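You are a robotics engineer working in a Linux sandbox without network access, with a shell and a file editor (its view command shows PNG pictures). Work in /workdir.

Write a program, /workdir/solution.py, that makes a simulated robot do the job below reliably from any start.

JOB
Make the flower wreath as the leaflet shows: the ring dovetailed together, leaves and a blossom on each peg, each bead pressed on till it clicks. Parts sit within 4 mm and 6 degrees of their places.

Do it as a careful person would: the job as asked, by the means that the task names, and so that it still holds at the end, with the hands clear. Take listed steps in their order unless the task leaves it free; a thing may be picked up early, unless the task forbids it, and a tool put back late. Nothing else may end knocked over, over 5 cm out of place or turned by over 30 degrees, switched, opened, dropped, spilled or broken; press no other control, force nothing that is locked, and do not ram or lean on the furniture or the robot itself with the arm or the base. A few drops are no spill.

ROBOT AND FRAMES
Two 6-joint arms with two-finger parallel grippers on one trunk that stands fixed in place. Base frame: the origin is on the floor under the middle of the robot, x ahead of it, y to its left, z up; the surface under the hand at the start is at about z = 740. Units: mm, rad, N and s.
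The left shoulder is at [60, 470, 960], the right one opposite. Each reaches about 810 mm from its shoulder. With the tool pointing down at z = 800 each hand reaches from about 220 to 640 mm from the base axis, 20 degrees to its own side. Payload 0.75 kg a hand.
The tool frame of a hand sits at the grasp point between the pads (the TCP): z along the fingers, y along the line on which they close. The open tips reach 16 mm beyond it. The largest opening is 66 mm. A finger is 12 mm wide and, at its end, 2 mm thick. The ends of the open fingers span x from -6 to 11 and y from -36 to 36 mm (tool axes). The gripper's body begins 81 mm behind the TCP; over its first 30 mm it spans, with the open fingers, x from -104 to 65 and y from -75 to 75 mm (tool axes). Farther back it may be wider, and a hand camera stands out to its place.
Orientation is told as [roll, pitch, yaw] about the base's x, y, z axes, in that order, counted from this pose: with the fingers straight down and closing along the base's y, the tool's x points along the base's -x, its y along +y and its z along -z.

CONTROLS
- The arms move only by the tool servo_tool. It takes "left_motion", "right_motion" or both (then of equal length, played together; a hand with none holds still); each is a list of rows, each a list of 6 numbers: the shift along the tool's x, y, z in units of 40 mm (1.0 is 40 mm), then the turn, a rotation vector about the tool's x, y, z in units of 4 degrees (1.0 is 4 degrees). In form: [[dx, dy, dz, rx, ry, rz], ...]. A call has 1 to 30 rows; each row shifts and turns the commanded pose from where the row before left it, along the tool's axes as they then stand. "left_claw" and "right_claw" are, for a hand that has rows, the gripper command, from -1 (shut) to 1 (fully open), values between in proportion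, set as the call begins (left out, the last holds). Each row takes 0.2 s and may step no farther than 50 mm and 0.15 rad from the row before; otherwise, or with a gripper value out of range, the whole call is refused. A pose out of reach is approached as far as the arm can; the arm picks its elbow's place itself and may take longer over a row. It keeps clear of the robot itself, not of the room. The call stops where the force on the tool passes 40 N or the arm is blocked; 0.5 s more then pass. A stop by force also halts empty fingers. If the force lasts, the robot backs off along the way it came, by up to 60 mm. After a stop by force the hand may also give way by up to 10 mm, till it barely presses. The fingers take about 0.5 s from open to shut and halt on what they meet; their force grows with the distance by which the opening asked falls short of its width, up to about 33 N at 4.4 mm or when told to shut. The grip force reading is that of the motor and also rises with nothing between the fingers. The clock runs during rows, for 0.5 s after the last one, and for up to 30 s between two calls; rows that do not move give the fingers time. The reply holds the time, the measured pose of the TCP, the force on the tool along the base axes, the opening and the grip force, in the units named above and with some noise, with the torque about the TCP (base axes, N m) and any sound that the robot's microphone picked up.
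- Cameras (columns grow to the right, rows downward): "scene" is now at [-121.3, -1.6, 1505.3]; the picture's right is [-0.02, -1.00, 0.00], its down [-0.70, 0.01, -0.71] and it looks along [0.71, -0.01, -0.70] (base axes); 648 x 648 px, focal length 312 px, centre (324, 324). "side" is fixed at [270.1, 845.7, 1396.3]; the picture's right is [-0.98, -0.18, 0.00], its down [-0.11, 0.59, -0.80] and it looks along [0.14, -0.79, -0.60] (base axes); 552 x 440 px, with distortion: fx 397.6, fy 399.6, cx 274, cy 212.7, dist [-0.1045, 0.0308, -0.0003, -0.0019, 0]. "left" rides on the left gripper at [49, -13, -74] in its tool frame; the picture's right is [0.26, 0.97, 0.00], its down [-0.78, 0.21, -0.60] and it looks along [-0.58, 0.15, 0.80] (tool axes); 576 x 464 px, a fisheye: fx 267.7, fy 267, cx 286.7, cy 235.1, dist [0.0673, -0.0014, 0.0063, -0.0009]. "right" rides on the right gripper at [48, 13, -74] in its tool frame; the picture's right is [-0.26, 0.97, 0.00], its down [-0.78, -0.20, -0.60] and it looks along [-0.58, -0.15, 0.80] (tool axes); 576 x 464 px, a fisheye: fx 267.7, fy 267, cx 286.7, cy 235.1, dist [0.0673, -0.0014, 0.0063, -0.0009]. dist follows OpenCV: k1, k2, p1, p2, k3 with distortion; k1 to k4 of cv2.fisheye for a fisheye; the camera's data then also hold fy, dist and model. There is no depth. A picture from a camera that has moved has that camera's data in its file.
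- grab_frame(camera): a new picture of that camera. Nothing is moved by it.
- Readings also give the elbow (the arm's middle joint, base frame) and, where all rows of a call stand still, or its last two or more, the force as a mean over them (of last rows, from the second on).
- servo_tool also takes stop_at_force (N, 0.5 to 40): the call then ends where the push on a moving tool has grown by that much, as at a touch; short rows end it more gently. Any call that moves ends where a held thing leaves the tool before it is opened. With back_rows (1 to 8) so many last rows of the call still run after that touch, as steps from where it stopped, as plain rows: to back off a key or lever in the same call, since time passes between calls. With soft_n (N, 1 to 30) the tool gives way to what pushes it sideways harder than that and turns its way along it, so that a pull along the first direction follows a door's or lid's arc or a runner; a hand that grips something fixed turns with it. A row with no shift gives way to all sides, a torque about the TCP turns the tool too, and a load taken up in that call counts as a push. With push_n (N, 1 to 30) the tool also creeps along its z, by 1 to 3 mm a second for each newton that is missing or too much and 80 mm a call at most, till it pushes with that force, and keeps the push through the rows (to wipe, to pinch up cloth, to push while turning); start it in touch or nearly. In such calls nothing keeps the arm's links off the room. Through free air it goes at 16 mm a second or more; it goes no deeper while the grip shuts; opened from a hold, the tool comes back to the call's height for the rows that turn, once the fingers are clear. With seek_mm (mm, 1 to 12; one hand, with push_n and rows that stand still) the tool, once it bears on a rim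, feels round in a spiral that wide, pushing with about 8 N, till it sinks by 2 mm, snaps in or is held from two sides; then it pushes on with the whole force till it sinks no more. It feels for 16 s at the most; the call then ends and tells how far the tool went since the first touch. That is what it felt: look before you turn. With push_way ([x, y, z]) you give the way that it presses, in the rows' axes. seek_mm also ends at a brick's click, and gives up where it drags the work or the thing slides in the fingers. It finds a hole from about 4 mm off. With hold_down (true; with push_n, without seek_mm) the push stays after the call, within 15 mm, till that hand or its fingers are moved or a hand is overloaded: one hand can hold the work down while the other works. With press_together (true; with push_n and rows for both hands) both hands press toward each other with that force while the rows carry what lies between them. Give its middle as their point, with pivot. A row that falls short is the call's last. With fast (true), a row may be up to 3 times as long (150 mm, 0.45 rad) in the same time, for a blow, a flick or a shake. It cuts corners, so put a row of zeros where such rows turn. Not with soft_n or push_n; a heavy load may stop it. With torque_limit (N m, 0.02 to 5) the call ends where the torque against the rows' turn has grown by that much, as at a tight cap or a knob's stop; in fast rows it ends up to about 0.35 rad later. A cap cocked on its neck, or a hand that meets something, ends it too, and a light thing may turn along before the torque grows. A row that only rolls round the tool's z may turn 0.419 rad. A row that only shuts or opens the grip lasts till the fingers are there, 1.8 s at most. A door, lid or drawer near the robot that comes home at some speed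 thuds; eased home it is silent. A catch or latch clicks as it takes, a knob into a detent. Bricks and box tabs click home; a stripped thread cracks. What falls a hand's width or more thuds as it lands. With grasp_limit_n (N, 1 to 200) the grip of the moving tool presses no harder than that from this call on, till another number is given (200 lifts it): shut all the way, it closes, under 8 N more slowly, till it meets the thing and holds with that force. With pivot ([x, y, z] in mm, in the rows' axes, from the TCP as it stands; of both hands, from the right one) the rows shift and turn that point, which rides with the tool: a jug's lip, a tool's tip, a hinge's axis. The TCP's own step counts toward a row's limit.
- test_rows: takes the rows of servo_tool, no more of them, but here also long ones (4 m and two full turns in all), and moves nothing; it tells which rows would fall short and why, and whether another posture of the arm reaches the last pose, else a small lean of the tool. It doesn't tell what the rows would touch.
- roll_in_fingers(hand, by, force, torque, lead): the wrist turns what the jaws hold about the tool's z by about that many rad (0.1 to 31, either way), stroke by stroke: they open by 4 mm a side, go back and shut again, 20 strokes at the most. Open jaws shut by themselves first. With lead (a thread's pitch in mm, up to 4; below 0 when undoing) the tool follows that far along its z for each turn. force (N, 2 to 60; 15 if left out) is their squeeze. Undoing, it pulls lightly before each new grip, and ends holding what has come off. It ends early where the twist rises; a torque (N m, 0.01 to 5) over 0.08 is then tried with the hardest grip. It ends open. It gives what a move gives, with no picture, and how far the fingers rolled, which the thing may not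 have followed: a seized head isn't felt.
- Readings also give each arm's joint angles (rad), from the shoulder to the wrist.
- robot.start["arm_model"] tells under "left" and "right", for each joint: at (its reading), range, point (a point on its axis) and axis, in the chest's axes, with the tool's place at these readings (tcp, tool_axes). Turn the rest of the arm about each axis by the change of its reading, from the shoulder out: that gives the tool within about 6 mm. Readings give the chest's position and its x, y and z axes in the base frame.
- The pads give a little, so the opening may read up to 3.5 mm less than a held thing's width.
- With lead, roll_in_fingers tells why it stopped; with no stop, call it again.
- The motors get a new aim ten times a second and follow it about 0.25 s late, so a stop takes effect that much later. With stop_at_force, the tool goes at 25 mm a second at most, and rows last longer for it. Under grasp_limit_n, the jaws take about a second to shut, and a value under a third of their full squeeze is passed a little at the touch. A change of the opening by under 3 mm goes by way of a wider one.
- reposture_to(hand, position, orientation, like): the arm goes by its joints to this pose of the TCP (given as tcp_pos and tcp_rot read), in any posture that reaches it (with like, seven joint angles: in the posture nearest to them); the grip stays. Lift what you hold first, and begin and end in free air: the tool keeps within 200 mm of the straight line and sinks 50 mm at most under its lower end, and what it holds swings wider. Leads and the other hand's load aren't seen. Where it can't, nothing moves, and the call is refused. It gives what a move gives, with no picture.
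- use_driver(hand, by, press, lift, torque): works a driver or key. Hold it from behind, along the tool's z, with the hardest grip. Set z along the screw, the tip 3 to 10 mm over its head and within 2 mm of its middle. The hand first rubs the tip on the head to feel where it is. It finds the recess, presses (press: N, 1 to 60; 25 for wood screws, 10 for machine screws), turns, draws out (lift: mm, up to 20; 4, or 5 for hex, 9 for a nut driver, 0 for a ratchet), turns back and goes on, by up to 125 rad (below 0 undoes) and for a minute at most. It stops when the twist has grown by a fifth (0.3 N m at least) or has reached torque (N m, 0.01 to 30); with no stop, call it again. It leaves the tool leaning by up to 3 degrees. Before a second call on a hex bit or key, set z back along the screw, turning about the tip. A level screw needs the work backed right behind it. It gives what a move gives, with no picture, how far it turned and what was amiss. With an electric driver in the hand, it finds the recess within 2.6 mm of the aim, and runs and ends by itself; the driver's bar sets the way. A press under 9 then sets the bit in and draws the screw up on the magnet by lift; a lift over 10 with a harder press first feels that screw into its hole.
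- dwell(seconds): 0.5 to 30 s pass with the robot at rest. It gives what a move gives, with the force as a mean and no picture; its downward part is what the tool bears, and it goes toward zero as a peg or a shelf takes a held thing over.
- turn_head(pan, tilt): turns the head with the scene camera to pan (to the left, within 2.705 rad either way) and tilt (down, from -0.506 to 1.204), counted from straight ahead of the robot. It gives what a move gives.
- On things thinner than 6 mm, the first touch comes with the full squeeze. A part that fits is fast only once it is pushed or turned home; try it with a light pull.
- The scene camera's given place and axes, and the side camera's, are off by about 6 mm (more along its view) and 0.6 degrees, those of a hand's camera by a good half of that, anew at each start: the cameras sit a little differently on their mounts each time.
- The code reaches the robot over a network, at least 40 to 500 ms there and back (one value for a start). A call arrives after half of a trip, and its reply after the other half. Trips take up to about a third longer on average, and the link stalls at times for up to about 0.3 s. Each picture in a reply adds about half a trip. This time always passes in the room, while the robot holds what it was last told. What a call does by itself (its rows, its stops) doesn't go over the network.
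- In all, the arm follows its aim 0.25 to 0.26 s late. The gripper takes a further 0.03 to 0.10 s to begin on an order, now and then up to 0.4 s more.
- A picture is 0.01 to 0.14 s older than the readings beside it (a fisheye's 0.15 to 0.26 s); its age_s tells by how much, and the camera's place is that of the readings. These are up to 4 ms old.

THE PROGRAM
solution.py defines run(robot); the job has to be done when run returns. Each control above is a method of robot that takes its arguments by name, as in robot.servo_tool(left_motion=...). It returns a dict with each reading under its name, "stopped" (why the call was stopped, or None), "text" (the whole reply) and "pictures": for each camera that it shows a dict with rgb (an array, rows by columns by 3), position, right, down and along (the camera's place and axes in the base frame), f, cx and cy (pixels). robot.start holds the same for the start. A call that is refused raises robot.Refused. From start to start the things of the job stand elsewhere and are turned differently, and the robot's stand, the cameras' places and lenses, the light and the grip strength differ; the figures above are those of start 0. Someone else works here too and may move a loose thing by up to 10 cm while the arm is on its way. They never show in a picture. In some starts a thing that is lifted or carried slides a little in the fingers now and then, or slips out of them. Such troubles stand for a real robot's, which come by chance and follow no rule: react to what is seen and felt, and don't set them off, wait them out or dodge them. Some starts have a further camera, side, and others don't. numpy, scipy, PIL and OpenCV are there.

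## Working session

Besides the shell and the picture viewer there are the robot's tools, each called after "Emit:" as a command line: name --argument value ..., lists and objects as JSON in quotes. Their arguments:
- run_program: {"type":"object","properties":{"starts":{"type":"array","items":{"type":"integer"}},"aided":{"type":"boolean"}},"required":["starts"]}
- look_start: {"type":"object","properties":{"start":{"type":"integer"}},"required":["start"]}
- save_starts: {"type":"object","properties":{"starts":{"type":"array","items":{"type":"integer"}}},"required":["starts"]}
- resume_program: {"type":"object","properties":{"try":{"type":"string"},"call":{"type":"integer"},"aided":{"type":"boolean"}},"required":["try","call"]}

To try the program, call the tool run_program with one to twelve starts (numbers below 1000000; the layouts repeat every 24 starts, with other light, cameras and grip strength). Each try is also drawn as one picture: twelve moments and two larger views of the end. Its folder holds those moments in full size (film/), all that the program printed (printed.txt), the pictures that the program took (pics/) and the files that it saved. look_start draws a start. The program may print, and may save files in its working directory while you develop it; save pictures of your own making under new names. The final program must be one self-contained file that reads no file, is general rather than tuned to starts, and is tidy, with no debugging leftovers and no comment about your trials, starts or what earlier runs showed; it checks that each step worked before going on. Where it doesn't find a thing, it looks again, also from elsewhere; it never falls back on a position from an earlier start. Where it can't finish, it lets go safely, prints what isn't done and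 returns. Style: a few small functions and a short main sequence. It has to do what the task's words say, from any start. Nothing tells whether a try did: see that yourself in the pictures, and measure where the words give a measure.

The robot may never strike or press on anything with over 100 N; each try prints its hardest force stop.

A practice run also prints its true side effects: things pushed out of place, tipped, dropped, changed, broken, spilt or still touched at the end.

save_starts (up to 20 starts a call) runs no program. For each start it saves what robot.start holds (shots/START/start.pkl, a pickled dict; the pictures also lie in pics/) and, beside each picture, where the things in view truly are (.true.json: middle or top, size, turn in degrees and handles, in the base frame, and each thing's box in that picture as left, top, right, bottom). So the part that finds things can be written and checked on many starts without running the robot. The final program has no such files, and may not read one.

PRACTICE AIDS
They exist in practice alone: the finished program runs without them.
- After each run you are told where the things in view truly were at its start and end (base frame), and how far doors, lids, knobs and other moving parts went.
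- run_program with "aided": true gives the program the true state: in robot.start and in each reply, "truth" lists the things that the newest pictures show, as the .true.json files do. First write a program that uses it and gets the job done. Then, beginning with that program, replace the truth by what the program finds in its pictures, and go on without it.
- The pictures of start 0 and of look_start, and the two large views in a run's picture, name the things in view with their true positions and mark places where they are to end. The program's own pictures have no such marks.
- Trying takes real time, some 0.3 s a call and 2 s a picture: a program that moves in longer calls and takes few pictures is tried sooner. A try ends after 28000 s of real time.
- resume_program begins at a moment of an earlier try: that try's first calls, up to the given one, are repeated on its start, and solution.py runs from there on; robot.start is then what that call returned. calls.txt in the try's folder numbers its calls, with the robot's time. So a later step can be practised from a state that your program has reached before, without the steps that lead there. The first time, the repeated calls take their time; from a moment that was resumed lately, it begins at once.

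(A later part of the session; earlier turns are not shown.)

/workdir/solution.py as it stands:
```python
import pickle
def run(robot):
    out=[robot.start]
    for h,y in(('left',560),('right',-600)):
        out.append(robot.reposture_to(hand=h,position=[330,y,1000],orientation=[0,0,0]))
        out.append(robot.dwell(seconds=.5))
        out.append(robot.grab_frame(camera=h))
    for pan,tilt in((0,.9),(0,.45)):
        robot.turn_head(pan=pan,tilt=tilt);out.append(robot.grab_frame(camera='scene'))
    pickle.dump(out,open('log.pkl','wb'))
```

```bash
cd /workdir && cat src/a_geometry.py src/b_parts.py
```

```text
"""Makes the flower wreath.

The head camera finds the parts. The hand cameras then follow their edges, and one Kalman
filter keeps the poses of all parts together with the errors of the arms' readings.
Lengths are in mm and angles in rad; a pose is a 4 x 4 matrix.
"""
import itertools

import cv2
import numpy as np
from numpy import pi, radians
from numpy.linalg import inv, norm, solve

UP = np.array([0.0, 0.0, 1.0])


# ---------------------------------------------------------------------------- geometry

def pose(at=(0, 0, 0), turn=(0, 0, 0)):
    """The pose with this position and rotation vector."""
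    T = np.eye(4)
    T[:3, :3] = cv2.Rodrigues(np.array(turn, float))[0]
    T[:3, 3] = at
    return T


def about(axis, angle):
    """A turn about the axis "x", "y" or "z"."""
    return pose(turn=np.eye(3)["xyz".index(axis)] * angle)


def stepped(T, step):
    """T after a shift and a turn along its own axes."""
    return T @ pose(step[:3], step[3:])


def step_to(A, B):
    """The step that leads from A to B."""
    D = inv(A) @ B
    return np.r_[D[:3, 3], cv2.Rodrigues(D[:3, :3])[0].ravel()]


def raised(T, height):
    return pose((0, 0, height)) @ T


def apply(T, points):
    return np.asarray(points) @ T[:3, :3].T + T[:3, 3]


def adjoint(T):
    """Turns a small step in T's own frame into the same step in the frame that T is given in."""
    R = T[:3, :3]
    return np.block([[R, np.cross(T[:3, 3], R.T).T], [np.zeros((3, 3)), R]])


def unit(v):
    return v / (norm(v, axis=-1, keepdims=True) + 1e-12)


def polar(radius, angle):
    return np.stack([radius * np.cos(angle), radius * np.sin(angle)], -1)


def at_height(points, z):
    return np.concatenate([points, np.full(np.shape(points)[:-1] + (1,), z)], -1)


def yaw_of(T):
    return np.arctan2(T[1, 0], T[0, 0])


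def tilt_of(T):
    return np.arccos(np.clip(T[2, 2], -1, 1))


def along_loop(corners, count):
    """Evenly spaced places on a closed polygon: the corner before each, and the share of that side."""
    run = np.r_[0, np.cumsum(norm(np.roll(corners, -1, 0) - corners, axis=1))]
    places = np.interp((np.arange(count) + 0.5) / count * run[-1], run, np.arange(len(run)))
    return places.astype(int), (places % 1)[:, None]


def sample(image, pixels, outside=0):
    """The image's values at these (column, row) places, given as a list or as a grid."""
    grid = np.asarray(pixels, np.float32)
    values = cv2.remap(image, grid if grid.ndim == 3 else grid[None], None, cv2.INTER_LINEAR,
                       borderValue=outside)
    return values if grid.ndim == 3 else values[0]


def spread(xy, z, tilt, yaw):
    """The covariance of a pose from its deviations in mm and degrees."""
    return np.diag(np.r_[xy, xy, z, radians([tilt, tilt, yaw])] ** 2)
# ------------------------------------------------------------------ shapes of the parts

class Plate:
    """A flat outline (counter-clockwise) between two heights. With no hue it only hides others."""

    def __init__(self, outline, low, high, hue=None):
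        self.outline, self.low, self.high, self.hue = np.array(outline, float), low, high, hue
        sides = np.roll(self.outline, -1, 0) - self.outline
        corner, share = along_loop(self.outline, int(min(norm(sides, axis=1).sum() / 1.7, 400)))
        self.rim = self.outline[corner] + sides[corner] * share
        self.ways = at_height(unit(sides[corner]), 0)
        self.cell = max(0.25, np.ptp(self.outline) / 600)
        self.origin = self.outline.min(0) - 12
        filled = np.zeros(((np.ptp(self.outline, axis=0) + 24) / self.cell).astype(int)[::-1], np.uint8)
        cv2.fillPoly(filled, [np.int32((self.outline - self.origin) / self.cell * 16)], 1, shift=4)
        self.field = self.cell * (cv2.distanceTransform(1 - filled, cv2.DIST_L2, 5)
                                  - cv2.distanceTransform(filled, cv2.DIST_L2, 5))

    def beside(self, points):
        """How far the points lie outside the outline (12 mm at most)."""
        return np.minimum(sample(self.field, (points[..., :2] - self.origin) / self.cell, 12), 12)

    def distance(self, points):
        """How far the points lie outside the solid."""
        return np.maximum(self.beside(points), np.maximum(points[..., 2] - self.high, self.low - points[..., 2]))

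    def crossings(self, points, eye):
        """For the sight lines to the points: how far they miss the solid before the points, and at all."""
        way = unit(eye - points)
        run = (np.linspace(self.low, self.high, 5)[:, None] - points[:, 2]) / (way[:, 2] + 1e-9)
        miss = self.beside(points + run[..., None] * way)
        return np.where(run > 1.2, miss, 12).min(0), miss.min(0)

    def edges(self, pixels, eye):
        """Edge points, their normals in the picture, which are creases, and the side's width in pixels."""
        count = len(self.rim)
        points = np.vstack([at_height(self.rim, self.high), at_height(self.rim, self.low)])
        ways = np.tile(self.ways, (2, 1))
        places = pixels(points)
        normals = unit(pixels(points + 0.1 * ways) - places)[:, ::-1] * (-1, 1)
        facing = (eye - points)[:, 0] * ways[:, 1] > (eye - points)[:, 1] * ways[:, 0]
        side = facing * np.tile(abs(((places[:count] - places[count:]) * normals[:count]).sum(1)), 2)
        upper = np.arange(2 * count) < count
        keep = upper | (side > 3.5)
        return points[keep], normals[keep], (upper & (side > 1.5))[keep], side[keep]


class Lump(Plate):
    """The convex hull of some points."""

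    def __init__(self, points, hue):
        self.points = np.array(points, float)
        hull = cv2.convexHull(np.float32(self.points[:, :2]))[:, 0]
        super().__init__(hull, self.points[:, 2].min(), self.points[:, 2].max(), hue)

    def edges(self, pixels, eye, count=48):
        places = pixels(self.points)
        hull = cv2.convexHull(np.float32(places), returnPoints=False)[:, 0]
        corner, share = along_loop(places[hull], count)
        a, b = hull[corner], hull[(corner + 1) % len(hull)]
        normals = unit(places[b] - places[a])[:, ::-1] * (1, -1)
        return self.points[a] * (1 - share) + self.points[b] * share, normals, np.zeros(count, bool), np.zeros(count)


def lathe(profile, hue):
    return Lump(np.vstack([at_height(polar(r, np.arange(32) * pi / 16), z) for r, z in profile]), hue)


def oblong(x, y):
    return np.array([(x, y), (-x, y), (-x, -y), (x, -y)]) / 2


def disc(radius, at=(0, 0)):
    return polar(radius, np.arange(16) * pi / 8) + at


def segment_outline():
    """A sixth of the ring about its peg, x outward: the socket lies at +y, the tab at -y."""
    def end(sign, corners):
        return apply(about("z", sign * pi / 6), at_height(np.array(corners) + (RING, 0), 0))[:, :2]
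    socket = end(1, [(6.6, -0.3), (10.1, -12.6), (-10.1, -12.6), (-6.6, -0.3)])
    tab = end(-1, [(-5.9, 0.3), (-9.5, -12), (9.5, -12), (5.9, 0.3)])
    outer, inner = (polar(r, np.linspace(-1, 1, 21) * (pi / 6 - 0.3 / r)) for r in (RING + 21, RING - 21))
    return np.vstack([outer, socket, inner[::-1], tab]) - (RING, 0)


def leaf_outline():
    quarter = np.array([(47, 0), (42.9, 3.6), (38, 6.7), (33.1, 8.4), (29.1, 8.8), (31.8, 12.2), (33.8, 16.6),
                        (35.2, 21.2), (30, 22.1), (24.8, 22.3), (19.5, 20.7), (14.7, 16.8), (10.3, 10.2)])
    half = np.vstack([quarter, (quarter * (-1, 1))[:0:-1]])
    return np.vstack([half, -half])


def petal_outline(tip, long, wide, turn):
    """Five ellipses with these half axes, reaching out to the radius tip."""
    angle = radians(np.linspace(-36, 36, 15)[:-1])
    middle = tip - long
    a, b = (np.cos(angle) / long) ** 2 + (np.sin(angle) / wide) ** 2, middle * np.cos(angle) / long ** 2
    radius = (b + np.sqrt(b * b - a * ((middle / long) ** 2 - 1))) / a
    return np.vstack([polar(radius, angle + turn + k * 2 * pi / 5) for k in range(5)])


RING = 95
TABLE = 740
BLOSSOM_ORDER = ("blue", "purple", "pink", "purple", "blue")
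BOARD = Plate(segment_outline(), 0, 8.7, "wood")
RIBBON = [(27, -37), (27, -14), (38, -10), (38, 10), (27, 14), (27, 37), (-8, 39), (-25, 26), (-25, -26), (-8, -39)]
BEAD = lathe([(7.3, 0), (7.75, 2.6), (8, 5.1), (8, 7.8), (7.6, 10.1), (6.8, 11.7), (5.6, 12.8), (3.8, 13.5),
              (0.5, 13.9)], "yellow")
SHAPES = {
    "mat": [Plate(oblong(330, 260), 2.5, 3, "mat")],
    "tray": [Plate(oblong(336, 296), 9.9, 10, "felt"), Plate(oblong(340, 300), 0, 9.5)],
    "bow": [BOARD, Plate(RIBBON, 9, 26)],
    "segment": [BOARD, lathe([(2.9, 14), (2.9, 28.1), (1.8, 30)], "peg"), Plate(oblong(8, 8), 9, 14)],
    "leaf": [Plate(leaf_outline(), 0, 4, "green")],
    "bead": [BEAD],
    **{hue: [Plate(petal_outline(27.5, 13.38, 10.72, 0), 0, 2.9, hue),
             Plate(petal_outline(18.79, 8.94, 7.16, pi / 5), 2.9, 5.8, hue)] for hue in set(BLOSSOM_ORDER)},
}
SYMMETRY = {"leaf": 2, "blue": 5, "purple": 5, "pink": 5}

# One finger, from the middle of its tip's inner edge: x toward the camera, y outward, z ahead.
TIP = np.array([(4.95, 0, 0), (-4.95, 0, 0), (4.95, 1.63, 0), (-10.35, 1.5, -15.55), (8.03, 8.67, -15.55),
                (-8.35, 4.67, -15.55)])
FINGER = np.array([(5, 0, 0), (-5, 0, 0), (5, 1.7, 0), (-5, 1.7, 0), (16, 5, -55), (16, 27, -55), (-29, 7, -72),
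                   (-29, 30, -72), (16, 7, -75), (16, 30, -75)])
KNUCKLE = np.array([(x, y, z) for x, z in ((17, -55), (23, -61), (25, -68), (21, -75), (-20, -100))
                    for y in (6, 28)])
```

```bash
cd /workdir && cat src/c_vision.py dev/build.py dev/kin.py
```

```text
# ----------------------------------------------------------------------------- pictures

# Colours as (log red/green, log green/blue), counted from the grey of the trays' felt.
HUES = {"wood": (0.21, 0.38), "peg": (0.32, 0.46), "green": (-0.45, 0.59), "mat": (-0.45, 0.24),
        "blue": (-0.30, -0.16), "purple": (0.36, -0.39), "pink": (0.42, -0.12), "navy": (0, -0.8),
        "yellow": (0.13, 0.72)}


def chroma(rgb):
    levels = np.log(rgb + 4.0)
    return levels[..., :2] - levels[..., 1:]


def camera_pose(picture):
    """The camera's pose as the robot reads it."""
    u, _, v = np.linalg.svd(np.array([picture["right"], picture["down"], picture["along"]], float).T)
    T = pose(picture["position"])
    T[:3, :3] = u @ v
    return T


class View:
    """A picture with its lens, the pose it was taken from, its colour cast and its blind parts."""

    def __init__(self, picture, T, cast):
        self.rgb, self.T, self.cast = np.float32(picture["rgb"]), T, cast
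        self.focal = np.array([picture["f"], picture.get("fy", picture["f"])])
        self.centre = np.array([picture["cx"], picture["cy"]])
        self.fisheye = picture.get("model") == "fisheye"
        self.bend = np.r_[1, picture.get("dist", [])[:4 if self.fisheye else 2]][::-1]
        self.blind = cv2.dilate(np.uint8(cv2.blur(self.rgb.max(2), (5, 5)) < 5), np.ones((15, 15)))

    def pixels(self, points, T=None):
        """Where points show, given in the frame T or else in the base frame."""
        seen = apply(inv(self.T) if T is None else inv(self.T) @ T, points)
        off = np.hypot(seen[..., 0], seen[..., 1]) + 1e-9
        angle = np.arctan2(off, seen[..., 2])
        angle = angle if self.fisheye else np.tan(np.minimum(angle, 1.4))
        radius = angle * np.polyval(self.bend, np.minimum(angle, 1.5) ** 2)
        return seen[..., :2] * (radius / off)[..., None] * self.focal + self.centre

    def rays(self, pixels):
        """The sight lines through these pixels, along the base axes."""
        flat = (pixels - self.centre) / self.focal
        angle = radius = norm(flat, axis=-1, keepdims=True)
        for _ in range(10):
            angle = radius / np.polyval(self.bend, angle ** 2)
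        angle = angle if self.fisheye else np.arctan(angle)
        return np.concatenate([unit(flat) * np.sin(angle), np.cos(angle)], -1) @ self.T[:3, :3].T

    def shows(self, pixels):
        return sample(self.blind, pixels, 1) == 0

    def likeness(self, rgb, hue):
        """How well colours match a hue, from 0 to 1."""
        if hue == "black":
            return np.clip(1.2 - rgb.mean(-1) / 130, 0, 1)
        colour = chroma(rgb) - self.cast
        if hue == "felt":
            return np.clip(1.25 - norm(colour, axis=-1) / 0.25, 0, 1)
        a, b = np.array(HUES[hue]) / np.dot(HUES[hue], HUES[hue])
        along, across = colour @ (a, b), abs(colour @ (-b, a))
        return np.clip(np.minimum(along - 1.5 * across, 9 if hue == "yellow" else 5 - 2 * along), 0, 1)


def find_edges(view, solid, T, others, reach):
    """Seeks the solid's edges up to reach pixels from where they should show.

    others are (solid, pose) pairs that may hide it. Gives for each edge point that should show:
    the point, its normal, the pixel found, its weight (0 if none) and whether it must be found.
    """
    eye = view.T[:3, 3]
    points, normals, faint, side = solid.edges(lambda p: view.pixels(p, T), apply(inv(T), eye))
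    places = view.pixels(points, T)
    visible = view.shows(places + 3 * normals) & view.shows(places - 3 * normals)
    if type(solid) is Plate:
        visible &= solid.crossings(points, apply(inv(T), eye))[0] > -0.4
    for other, where in others:
        before, anywhere = other.crossings(apply(inv(where) @ T, points), apply(inv(where), eye))
        visible &= before > 0.8
        if other.hue == solid.hue or {other.hue, solid.hue} == {"wood", "peg"}:
            faint |= anywhere < 1.5
    points, normals, faint, side, places = (a[visible] for a in (points, normals, faint, side, places))
    if not len(points):
        return points, normals, places, side, faint
    run = np.arange(-reach - 2, reach + 2.1, 0.5)
    rgb = sample(view.rgb, places[:, None] + normals[:, None] * run[:, None])
    match, run = view.likeness(rgb, solid.hue), run[4:-4]
    change = rgb[:, 2:-6] - rgb[:, 6:-2]
    contrast = norm(change, axis=-1)
    right_way = np.where(faint[:, None], (change.sum(-1) > 0) | (solid.hue == "peg"),
                         np.clip(5 * (match[:, :-8] - match[:, 8:]), 0, 1))
    near = abs(run) <= np.where((side > 3.5) & (reach < 6), side / 2, reach)[:, None]
    score = contrast * np.clip(2 * match[:, :-8] - 0.5, 0, 1) * right_way * near
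    rows, peak = np.arange(len(points)), score.argmax(1)
    for _ in range(3):
        peak = peak.clip(1, len(run) - 2)
        a, b, c = (contrast[rows, peak + k] for k in (-1, 0, 1))
        offset = run[peak] + 0.25 * (c - a) / np.maximum(2 * b - a - c, abs(c - a) + 1e-6)
        peak += np.argmax([a, b, c], 0) - 1
    found = (score.max(1) > 8) & (b >= a) & (b >= c)
    weight = found * np.where(faint, 0.05 if solid.hue == "peg" else 0.3, 1) / (1 + (side * (side <= 3.5)) ** 2)
    return points, normals, places + normals * offset[:, None], weight, ~faint


class Fit:
    """The pose near T in which the solids best match the picture's edges.

    prior is T's covariance and guess a better pose to begin with. share is the part of the
    outline that was found again; (weight, pull) is the measurement in information form.
    """

    def __init__(self, view, solids, T, prior, others=(), guess=None):
        self.step = np.zeros(6) if guess is None else step_to(T, guess)
        scale = view.focal[0] / norm(T[:3, 3] - view.T[:3, 3])
        doubt = 3 * scale * np.sqrt(prior[0, 0] + prior[1, 1] + prior[5, 5] * abs(solids[0].outline).max() ** 2 / 2)
        first = np.clip(doubt, 3, max(3, min(16, 8 * scale))) if guess is None else max(3, min(7, 3 * scale))
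        for reach in [r for r in (16, 11, 7, 5, 3) if r <= first] + [2]:
            now = stepped(T, self.step)
            edges = [find_edges(view, s, now, [(o, now) for o in solids if o is not s] + list(others), reach)
                     for s in solids if s.hue]
            points, normals, found, trust, needed = (np.concatenate(column) for column in zip(*edges))
            self.count, self.share = int(needed.sum()), 0.0
            if (trust > 0).sum() < 8:
                return
            for _ in range(3):
                miss = self.improve(view, T, prior, points, normals, found, trust, reach)
        self.T = stepped(T, self.step)
        hit = (trust > 0) & (abs(miss) < 1.1)
        self.hits, self.share = int(hit.sum()), (hit & needed).sum() / max(self.count, 1)

    def improve(self, view, T, prior, points, normals, found, trust, reach):
        """One robust Gauss-Newton step. Gives each edge's miss in pixels."""
        nudges = np.vstack([np.zeros(3), 0.01 * np.eye(3)])[:, None]
        misses = ((view.pixels(points + nudges, stepped(T, self.step)) - found) * normals).sum(-1)
        miss, slope = misses[0], (misses[1:] - misses[0]).T / 0.01
        J = np.c_[slope, np.cross(points, slope)]
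        trust = trust / (1 + (4 * miss / reach) ** 2)
        trust = trust / ((0.15 * reach) ** 2 * max(1, trust.sum() / 25))
        self.weight = (J.T * trust) @ J
        self.pull = self.weight @ self.step - J.T @ (trust * miss)
        self.step = solve(self.weight + inv(prior), self.pull)
        return miss


def search(view, kind, low, high, z, cell, count):
    """The count best places for a part that lies flat at height z, between the corners low and high.

    Gives (score, pose) pairs, best first; a clear match scores about 1.
    """
    solid = SHAPES[kind][0]
    half = int((norm(solid.outline, axis=1).max() + 8) / cell)
    axes = [np.arange(a - half * cell, b + (half + 1) * cell, cell) for a, b in zip(low, high)]
    pixels = view.pixels(at_height(np.stack(np.meshgrid(*axes), -1), z + solid.high * (0.5 if kind == "bead" else 1)))
    rgb, shown = sample(view.rgb, pixels), view.shows(pixels)
    match = view.likeness(rgb, solid.hue)
    if solid.hue in ("wood", "yellow"):
        match = np.clip((match - 0.45) / 0.45, 0, 1)
    if kind in ("bow", "segment"):
        match = match + view.likeness(rgb, "navy") * (2 if kind == "bow" else -1)
    match = np.float32(np.where(shown, match, 0.3))
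    if kind in ("mat", "tray"):
        yaws = radians(np.arange(-10, 11, 2.5))
    else:
        yaws = [0] if kind == "bead" else np.arange(0, 2 * pi / SYMMETRY.get(kind, 1), radians(7.5))
    best, turn = -np.inf, 0.0
    for yaw in yaws:
        stamp = np.zeros((2 * half + 1,) * 2, np.float32)
        outline = apply(about("z", yaw), at_height(solid.outline, 0))[:, :2]
        cv2.fillPoly(stamp, [np.int32((outline / cell + half) * 16)], 1, shift=4)
        stamp -= cv2.GaussianBlur(stamp, (0, 0), 6 / cell) * (1 - (0 if kind in ("mat", "tray") else 0.3) * stamp)
        score = cv2.matchTemplate(match, stamp / stamp[stamp > 0].sum(), cv2.TM_CCORR)
        best, turn = np.maximum(best, score), np.where(score > best, yaw, turn)
    places = []
    for _ in range(count):
        _, score, _, (column, row) = cv2.minMaxLoc(best)
        places.append((score, pose((axes[0][column + half], axes[1][row + half], z), UP * turn[row, column])))
        cv2.circle(best, (column, row), int(0.8 * np.ptp(solid.outline, axis=0).min() / cell), -9, -1)
    return places
import glob,sys
s='\n\n'.join(open(f).read() for f in sorted(glob.glob('/workdir/src/*.py')))
open('/workdir/dev/sol.py','w').write(s)
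if len(sys.argv)>1:
    for f in sys.argv[1:]:
        if f!='final': s+='\n\n'+open('/workdir/dev/'+f).read()
    open('/workdir/solution.py','w').write(s)
import numpy as np, pickle, time
from scipy.spatial.transform import Rotation as Rot
R0=np.diag([-1.,1,-1])
def Rof(rpy): return Rot.from_euler('xyz',rpy).as_matrix()@R0
def T_(R=None,p=(0,0,0)):
    T=np.eye(4); T[:3,3]=p
    if R is not None: T[:3,:3]=R
    return T
def rz(a): c,s=np.cos(a),np.sin(a); return np.array([[c,-s,0],[s,c,0],[0,0,1]])
def ry(a): c,s=np.cos(a),np.sin(a); return np.array([[c,0,s],[0,1,0],[-s,0,c]])
def rx(a): c,s=np.cos(a),np.sin(a); return np.array([[1,0,0],[0,c,-s],[0,s,c]])
SH={'left':np.array([60.,470,960]),'right':np.array([60.,-470,960])}
SG={'left':np.array([-1,1,1,-1,1,-1]),'right':np.ones(6)}
UP=np.array([59.55,0,300]);FORE=300.;HAND=199.75
def fk(side,q):
    T=T_(rz(q[0])@ry(q[1]),SH[side])@T_(ry(q[2])@rz(q[3]),UP)@T_(ry(q[4])@rz(q[5]),(0,0,FORE))@T_(None,(0,0,HAND))
    return T
def ik(side,T):
    w=T[:3,3]-HAND*T[:3,2]-SH[side]
    a=np.arctan2(w[1],w[0]);d=np.linalg.norm(w);u=np.linalg.norm(UP);off=np.arctan2(UP[0],UP[2])
    bend=np.arccos(np.clip((d*d-u*u-FORE**2)/(2*u*FORE),-1,1))
    b=np.arctan2(np.hypot(w[0],w[1]),w[2])-np.arctan2(FORE*np.sin(bend),u+FORE*np.cos(bend))-off
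    c=bend+off
    M=(rz(a)@ry(b+c)).T@T[:3,:3]
    return np.array([a,b,c,np.arctan2(M[1,2],M[0,2]),np.arccos(np.clip(M[2,2],-1,1)),np.arctan2(M[2,1],-M[2,0])])
def readT(r,side): return T_(Rof(r[side+'_tcp_rot']),r[side+'_tcp_pos'])
def readq(r,side): return np.delete(np.array(r[side+'_joint angles']),2)*SG[side]
def row(A,B):
    D=np.linalg.inv(A)@B
    return [float(x) for x in list(D[:3,3]/40)+list(np.degrees(Rot.from_matrix(D[:3,:3]).as_rotvec())/4)]
def between(side,A,B,step=40,ang=0.11):
    qa,qb=ik(side,A),ik(side,B)
    def at(t): return T_(fk(side,qa+(qb-qa)*t)[:3,:3],A[:3,3]+(B[:3,3]-A[:3,3])*t)
    P=[at(t) for t in np.linspace(0,1,9)]
    turn=8*max(Rot.from_matrix(a[:3,:3].T@b[:3,:3]).magnitude() for a,b in zip(P,P[1:]))
    n=int(max(1,np.ceil(np.linalg.norm(B[:3,3]-A[:3,3])/step),np.ceil(turn/ang)))
    return [at(k/n) for k in range(1,n)]+[B]
LOG=[]
class Arm:
    def __init__(s,robot,side):
        s.robot,s.side=robot,side; s.last=robot.start; s.cmd=readT(s.last,side)
    def play(s,poses,claw=None,tag='',**kw):
        while poses:
            rows=[]
            for P in poses[:30]: rows.append(row(s.cmd,P)); s.cmd=P
            poses=poses[30:]
            a={s.side+'_motion':rows}
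            if claw is not None: a[s.side+'_claw']=claw
            s.last=s.robot.servo_tool(**a,**kw)
        LOG.append(dict(kind='move',tag=tag,side=s.side,cmd=s.cmd.copy(),r=s.last))
        return s.last
    def go(s,T,hold=0,step=40,**kw): return s.play(between(s.side,s.cmd,T,step)+[T]*hold,**kw)
    def snap(s,tag=''):
        r=s.robot.grab_frame(camera=s.side); LOG.append(dict(kind='pic',tag=tag,side=s.side,pic=r['pictures'][s.side],r=s.last,truth=r.get('truth'),cmd=s.cmd.copy())); return r
def dump(name='log.pkl'): pickle.dump(LOG,open(name,'wb'))
```

Emit:
run_program --starts '[0,1,2,3,5,6]' --aided true

```text
start 0: the program ran to its end; ended at 11 s after 10 calls; force stops 0; side effects: none; picture: runs/008_start0/film.png
truly, at the start (base frame, mm): bow segment middle [606.0, -138.0, 756.0], turned -94.0 degrees; ring segment middle [329.0, -119.0, 758.0], turned -81.0 degrees; leaf spray middle [618.0, -307.0, 762.0], turned -90.0 degrees; felt blossom middle [549.0, -501.0, 763.0], turned -67.0 degrees; ring segment middle [393.0, 422.0, 755.0], turned 101.0 degrees; leaf spray middle [538.0, -307.0, 762.0], turned -90.0 degrees; felt blossom middle [604.0, -421.0, 763.0], turned -44.0 degrees; ring segment middle [537.0, 281.0, 765.0], turned -167.0 degrees; leaf spray middle [458.0, -306.0, 762.0], turned -90.0 degrees; felt blossom middle [498.0, -420.0, 763.0], turned -21.0 degrees; ring segment middle [477.0, -112.0, 758.0], turned -59.0 degrees; leaf spray middle [378.0, -306.0, 762.0], turned -90.0 degrees; felt blossom middle [447.0, -500.0, 763.0], turned 2.0 degrees; ring segment middle [392.0, 114.0, 765.0], turned 50.0 degrees; leaf spray middle [400.0, 266.0, 762.0], turned 0.0 degrees; felt blossom middle [392.0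, -420.0, 763.0], turned 25.0 degrees
truly, at the end (base frame, mm): bow segment middle [606.0, -138.0, 756.0], turned -94.0 degrees; ring segment middle [329.0, -119.0, 758.0], turned -81.0 degrees; leaf spray middle [618.0, -307.0, 762.0], turned -90.0 degrees; felt blossom middle [549.0, -501.0, 763.0], turned -67.0 degrees; ring segment middle [393.0, 422.0, 755.0], turned 101.0 degrees; leaf spray middle [538.0, -307.0, 762.0], turned -90.0 degrees; felt blossom middle [604.0, -421.0, 763.0], turned -44.0 degrees; ring segment middle [537.0, 281.0, 765.0], turned -167.0 degrees; leaf spray middle [458.0, -306.0, 762.0], turned -90.0 degrees; felt blossom middle [498.0, -420.0, 763.0], turned -21.0 degrees; ring segment middle [477.0, -112.0, 758.0], turned -59.0 degrees; leaf spray middle [378.0, -306.0, 762.0], turned -90.0 degrees; felt blossom middle [447.0, -500.0, 763.0], turned 2.0 degrees; ring segment middle [392.0, 114.0, 765.0], turned 50.0 degrees; leaf spray middle [400.0, 266.0, 762.0], turned 0.0 degrees; felt blossom middle [392.0, -420.0, 763.0], turned 25.0 degrees

start 1: the program ran to its end; ended at 10 s after 10 calls; force stops 0; side effects: none; picture: runs/008_start1/film.png
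truly, at the start (base frame, mm): bow segment middle [478.0, 39.0, 756.0], turned -76.0 degrees; ring segment middle [494.0, 188.0, 763.0], turned 102.0 degrees; leaf spray middle [598.0, -174.0, 762.0], turned -92.0 degrees; felt blossom middle [522.0, -365.0, 763.0], turned -69.0 degrees; ring segment middle [511.0, 553.0, 755.0], turned -177.0 degrees; leaf spray middle [518.0, -171.0, 762.0], turned -92.0 degrees; felt blossom middle [580.0, -287.0, 763.0], turned -46.0 degrees; ring segment middle [400.0, 543.0, 762.0], turned 85.0 degrees; leaf spray middle [439.0, -167.0, 762.0], turned -92.0 degrees; felt blossom middle [474.0, -282.0, 763.0], turned -23.0 degrees; ring segment middle [581.0, 86.0, 758.0], turned -86.0 degrees; leaf spray middle [359.0, -164.0, 762.0], turned -92.0 degrees; felt blossom middle [420.0, -360.0, 763.0], turned 0.0 degrees; ring segment middle [351.0, 197.0, 764.0], turned -96.0 degrees; leaf spray middle [400.0, 416.0, 762.0], turned 0.0 degrees; felt blossom middle [368.0, -278.0, 763.0], turned 23.0 degrees
truly, at the end (base frame, mm): bow segment middle [478.0, 39.0, 756.0], turned -76.0 degrees; ring segment middle [494.0, 188.0, 763.0], turned 102.0 degrees; leaf spray middle [598.0, -174.0, 762.0], turned -92.0 degrees; felt blossom middle [522.0, -365.0, 763.0], turned -69.0 degrees; ring segment middle [511.0, 553.0, 755.0], turned -177.0 degrees; leaf spray middle [518.0, -171.0, 762.0], turned -92.0 degrees; felt blossom middle [580.0, -287.0, 763.0], turned -46.0 degrees; ring segment middle [400.0, 543.0, 762.0], turned 85.0 degrees; leaf spray middle [439.0, -167.0, 762.0], turned -92.0 degrees; felt blossom middle [474.0, -282.0, 763.0], turned -23.0 degrees; ring segment middle [581.0, 86.0, 758.0], turned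 -86.0 degrees; leaf spray middle [359.0, -164.0, 762.0], turned -92.0 degrees; felt blossom middle [420.0, -360.0, 763.0], turned 0.0 degrees; ring segment middle [351.0, 197.0, 764.0], turned -96.0 degrees; leaf spray middle [400.0, 416.0, 762.0], turned 0.0 degrees; felt blossom middle [368.0, -278.0, 763.0], turned 23.0 degrees

start 2: the program ran to its end; ended at 12 s after 10 calls; force stops 0; side effects: none; picture: runs/008_start2/film.png
truly, at the start (base frame, mm): bow segment middle [551.0, 63.0, 756.0], turned -8.0 degrees; ring segment middle [445.0, 146.0, 758.0], turned -91.0 degrees; leaf spray middle [598.0, -116.0, 762.0], turned -92.0 degrees; felt blossom middle [522.0, -307.0, 763.0], turned -69.0 degrees; ring segment middle [426.0, 251.0, 764.0], turned -5.0 degrees; leaf spray middle [518.0, -113.0, 762.0], turned -92.0 degrees; felt blossom middle [580.0, -229.0, 763.0], turned -46.0 degrees; ring segment middle [581.0, 178.0, 758.0], turned -174.0 degrees; leaf spray middle [438.0, -110.0, 762.0], turned -92.0 degrees; felt blossom middle [474.0, -224.0, 763.0], turned -23.0 degrees; ring segment middle [334.0, 74.0, 758.0], turned -90.0 degrees; leaf spray middle [358.0, -106.0, 762.0], turned -92.0 degrees; felt blossom middle [420.0, -302.0, 763.0], turned 0.0 degrees; ring segment middle [471.0, 610.0, 755.0], turned -168.0 degrees; leaf spray middle [400.0, 466.0, 762.0], turned 0.0 degrees; felt blossom middle [368.0, -220.0, 763.0], turned 23.0 degrees
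truly, at the end (base frame, mm): bow segment middle [551.0, 63.0, 756.0], turned -8.0 degrees; ring segment middle [445.0, 146.0, 758.0], turned -91.0 degrees; leaf spray middle [598.0, -116.0, 762.0], turned -92.0 degrees; felt blossom middle [522.0, -307.0, 763.0], turned -69.0 degrees; ring segment middle [426.0, 251.0, 764.0], turned -5.0 degrees; leaf spray middle [518.0, -113.0, 762.0], turned -92.0 degrees; felt blossom middle [580.0, -229.0, 763.0], turned -46.0 degrees; ring segment middle [581.0, 178.0, 758.0], turned -174.0 degrees; leaf spray middle [438.0, -110.0, 762.0], turned -92.0 degrees; felt blossom middle [474.0, -224.0, 763.0], turned -23.0 degrees; ring segment middle [334.0, 74.0, 758.0], turned -90.0 degrees; leaf spray middle [358.0, -106.0, 762.0], turned -92.0 degrees; felt blossom middle [420.0, -302.0, 763.0], turned 0.0 degrees; ring segment middle [471.0, 610.0, 755.0], turned -168.0 degrees; leaf spray middle [400.0, 466.0, 762.0], turned 0.0 degrees; felt blossom middle [368.0, -220.0, 763.0], turned 23.0 degrees

start 3: the program ran to its end; ended at 12 s after 10 calls; force stops 0; side effects: none; picture: runs/008_start3/film.png
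truly, at the start (base frame, mm): bow segment middle [457.0, -40.0, 756.0], turned -3.0 degrees; ring segment middle [565.0, 16.0, 758.0], turned -93.0 degrees; leaf spray middle [583.0, -235.0, 762.0], turned -90.0 degrees; felt blossom middle [517.0, -430.0, 763.0], turned -67.0 degrees; ring segment middle [595.0, 174.0, 765.0], turned -22.0 degrees; leaf spray middle [503.0, -235.0, 762.0], turned -90.0 degrees; felt blossom middle [571.0, -349.0, 763.0], turned -44.0 degrees; ring segment middle [634.0, 480.0, 761.0], turned 7.0 degrees; leaf spray middle [424.0, -236.0, 762.0], turned -90.0 degrees; felt blossom middle [465.0, -349.0, 763.0], turned -21.0 degrees; ring segment middle [427.0, 176.0, 765.0], turned -143.0 degrees; leaf spray middle [344.0, -237.0, 762.0], turned -90.0 degrees; felt blossom middle [415.0, -429.0, 763.0], turned 2.0 degrees; ring segment middle [409.0, 278.0, 765.0], turned 0.0 degrees; leaf spray middle [400.0, 366.0, 762.0], turned 0.0 degrees; felt blossom middle [358.0, -350.0, 763.0], turned 25.0 degrees
truly, at the end (base frame, mm): bow segment middle [457.0, -40.0, 756.0], turned -3.0 degrees; ring segment middle [565.0, 16.0, 758.0], turned -93.0 degrees; leaf spray middle [583.0, -235.0, 762.0], turned -90.0 degrees; felt blossom middle [517.0, -430.0, 763.0], turned -67.0 degrees; ring segment middle [595.0, 174.0, 765.0], turned -22.0 degrees; leaf spray middle [503.0, -235.0, 762.0], turned -90.0 degrees; felt blossom middle [571.0, -349.0, 763.0], turned -44.0 degrees; ring segment middle [634.0, 480.0, 761.0], turned 7.0 degrees; leaf spray middle [424.0, -236.0, 762.0], turned -90.0 degrees; felt blossom middle [465.0, -349.0, 763.0], turned -21.0 degrees; ring segment middle [427.0, 176.0, 765.0], turned -143.0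 degrees; leaf spray middle [344.0, -237.0, 762.0], turned -90.0 degrees; felt blossom middle [415.0, -429.0, 763.0], turned 2.0 degrees; ring segment middle [409.0, 278.0, 765.0], turned 0.0 degrees; leaf spray middle [400.0, 366.0, 762.0], turned 0.0 degrees; felt blossom middle [358.0, -350.0, 763.0], turned 25.0 degrees

start 5: the program ran to its end; ended at 9 s after 10 calls; force stops 0; side effects: none; picture: runs/008_start5/film.png
truly, at the start (base frame, mm): bow segment middle [527.0, 49.0, 756.0], turned 26.0 degrees; ring segment middle [551.0, 256.0, 765.0], turned -89.0 degrees; leaf spray middle [593.0, -181.0, 762.0], turned -86.0 degrees; felt blossom middle [537.0, -380.0, 763.0], turned -63.0 degrees; ring segment middle [552.0, 561.0, 755.0], turned -172.0 degrees; leaf spray middle [513.0, -186.0, 762.0], turned -86.0 degrees; felt blossom middle [587.0, -296.0, 763.0], turned -40.0 degrees; ring segment middle [559.0, 382.0, 765.0], turned -179.0 degrees; leaf spray middle [434.0, -191.0, 762.0], turned -86.0 degrees; felt blossom middle [481.0, -302.0, 763.0], turned -17.0 degrees; ring segment middle [418.0, 195.0, 763.0], turned 9.0 degrees; leaf spray middle [354.0, -196.0, 762.0], turned -86.0 degrees; felt blossom middle [436.0, -385.0, 763.0], turned 6.0 degrees; ring segment middle [690.0, 380.0, 755.0], turned 115.0 degrees; leaf spray middle [400.0, 416.0, 762.0], turned 0.0 degrees; felt blossom middle [375.0, -309.0, 763.0], turned 29.0 degrees
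truly, at the end (base frame, mm): bow segment middle [527.0, 49.0, 756.0], turned 26.0 degrees; ring segment middle [551.0, 256.0, 765.0], turned -89.0 degrees; leaf spray middle [593.0, -181.0, 762.0], turned -86.0 degrees; felt blossom middle [537.0, -380.0, 763.0], turned -63.0 degrees; ring segment middle [552.0, 561.0, 755.0], turned -172.0 degrees; leaf spray middle [513.0, -186.0, 762.0], turned -86.0 degrees; felt blossom middle [587.0, -296.0, 763.0], turned -40.0 degrees; ring segment middle [559.0, 382.0, 765.0], turned -179.0 degrees; leaf spray middle [434.0, -191.0, 762.0], turned -86.0 degrees; felt blossom middle [481.0, -302.0, 763.0], turned -17.0 degrees; ring segment middle [418.0, 195.0, 763.0], turned 9.0 degrees; leaf spray middle [354.0, -196.0, 762.0], turned -86.0 degrees; felt blossom middle [436.0, -385.0, 763.0], turned 6.0 degrees; ring segment middle [690.0, 380.0, 755.0], turned 115.0 degrees; leaf spray middle [400.0, 416.0, 762.0], turned 0.0 degrees; felt blossom middle [375.0, -309.0, 763.0], turned 29.0 degrees

start 6: the program ran to its end; ended at 10 s after 10 calls; force stops 0; side effects: none; picture: runs/008_start6/film.png
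truly, at the start (base frame, mm): bow segment middle [365.0, 23.0, 756.0], turned -16.0 degrees; ring segment middle [495.0, 176.0, 758.0], turned 176.0 degrees; leaf spray middle [583.0, -112.0, 762.0], turned -90.0 degrees; felt blossom middle [515.0, -306.0, 763.0], turned -67.0 degrees; ring segment middle [585.0, 436.0, 765.0], turned -35.0 degrees; leaf spray middle [503.0, -112.0, 762.0], turned -90.0 degrees; felt blossom middle [570.0, -225.0, 763.0], turned -44.0 degrees; ring segment middle [455.0, 307.0, 765.0], turned -99.0 degrees; leaf spray middle [423.0, -112.0, 762.0], turned -90.0 degrees; felt blossom middle [464.0, -225.0, 763.0], turned -21.0 degrees; ring segment middle [357.0, 223.0, 762.0], turned -69.0 degrees; leaf spray middle [343.0, -112.0, 762.0], turned -90.0 degrees; felt blossom middle [413.0, -305.0, 763.0], turned 2.0 degrees; ring segment middle [611.0, 629.0, 755.0], turned 48.0 degrees; leaf spray middle [400.0, 466.0, 762.0], turned 0.0 degrees; felt blossom middle [357.0, -226.0, 763.0], turned 25.0 degrees
truly, at the end (base frame, mm): bow segment middle [365.0, 23.0, 756.0], turned -16.0 degrees; ring segment middle [495.0, 176.0, 758.0], turned 176.0 degrees; leaf spray middle [583.0, -112.0, 762.0], turned -90.0 degrees; felt blossom middle [515.0, -306.0, 763.0], turned -67.0 degrees; ring segment middle [585.0, 436.0, 765.0], turned -35.0 degrees; leaf spray middle [503.0, -112.0, 762.0], turned -90.0 degrees; felt blossom middle [570.0, -225.0, 763.0], turned -44.0 degrees; ring segment middle [455.0, 307.0, 765.0], turned -99.0 degrees; leaf spray middle [423.0, -112.0, 762.0], turned -90.0 degrees; felt blossom middle [464.0, -225.0, 763.0], turned -21.0 degrees; ring segment middle [357.0, 223.0, 762.0], turned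 -69.0 degrees; leaf spray middle [343.0, -112.0, 762.0], turned -90.0 degrees; felt blossom middle [413.0, -305.0, 763.0], turned 2.0 degrees; ring segment middle [611.0, 629.0, 755.0], turned 48.0 degrees; leaf spray middle [400.0, 466.0, 762.0], turned 0.0 degrees; felt blossom middle [357.0, -226.0, 763.0], turned 25.0 degrees
```

View /workdir/start0/pics/000_scene.png

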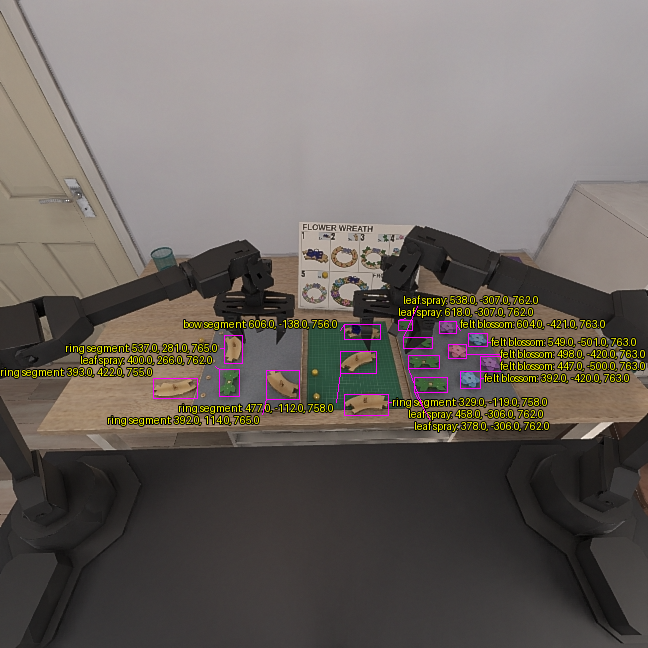

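```bash
cd /workdir && ls runs/008_start2/pics && cat runs/008_start2/calls.txt | cut -c1-200 && rm -f tmp/m.png && python3 dev/mont.py 3 0.9 runs/008_start2/pics/00[1-9]*.png runs/008_start6/pics/00[1-3]*_{left,scene}.png; cat dev/mont.py
```

```text
000_left.json
000_left.png
000_right.json
000_right.png
000_scene.json
000_scene.png
000_side.json
000_side.png
003_left.json
003_left.png
007_right.json
007_right.png
009_scene.json
009_scene.png
011_scene.json
011_scene.png
1 2.0 s reposture_to
2 3.3 s dwell
3 3.7 s grab_frame
4 6.5 s reposture_to
5 7.8 s dwell
6 8.1 s grab_frame
7 9.7 s turn_head
8 10.0 s grab_frame
9 11.8 s turn_head
10 12.1 s grab_frame
import sys,cv2,numpy as np
def mont(ims,cols,out,sc=1):
    ims=[cv2.resize(i,None,fx=sc,fy=sc,interpolation=cv2.INTER_CUBIC if sc>1 else cv2.INTER_AREA) if sc!=1 else i for i in ims]
    h=max(i.shape[0] for i in ims);w=max(i.shape[1] for i in ims)
    rows=(len(ims)+cols-1)//cols
    M=np.zeros((rows*h,cols*w,3),np.uint8)
    for k,i in enumerate(ims): M[k//cols*h:k//cols*h+i.shape[0],k%cols*w:k%cols*w+i.shape[1]]=i
    cv2.imwrite(out,M)
if __name__=='__main__':
    cols=int(sys.argv[1]);sc=float(sys.argv[2]);ims=[]
    for f in sys.argv[3:]:
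        i=cv2.imread(f); cv2.putText(i,f.split('/')[-1][:-4],(5,20),0,.6,(0,255,255),2); ims.append(i)
    mont(ims,cols,'/workdir/tmp/m.png',sc)[ WARN:0@0.037] global loadsave.cpp:275 findDecoder imread_('runs/008_start6/pics/00[1-3]*_scene.png'): can't open/read file: check file path/integrity
Traceback (most recent call last):
  File "/workdir/dev/mont.py", line 13, in <module>
    mont(ims,cols,'/workdir/tmp/m.png',sc)
    ~~~~^^^^^^^^^^^^^^^^^^^^^^^^^^^^^^^^^^
  File "/workdir/dev/mont.py", line 3, in mont
    ims=[cv2.resize(i,None,fx=sc,fy=sc,interpolation=cv2.INTER_CUBIC if sc>1 else cv2.INTER_AREA) if sc!=1 else i for i in ims]
         ~~~~~~~~~~^^^^^^^^^^^^^^^^^^^^^^^^^^^^^^^^^^^^^^^^^^^^^^^^^^^^^^^^^^^^^^^^^^^^^^^^^^^^^^
cv2.error: OpenCV(4.12.0) /io/opencv/modules/imgproc/src/resize.cpp:4208: error: (-215:Assertion failed) !ssize.empty() in function 'resize'
```

View /workdir/tmp/m.png

```text
The path /workdir/tmp/m.png does not exist. Please provide a valid path.
```

```bash
cd /workdir && rm -f tmp/m.png && python3 dev/mont.py 3 0.9 runs/008_start2/pics/00[1-9]*.png runs/008_start6/pics/00[1-9]*.png
```

```text
(no output)
```

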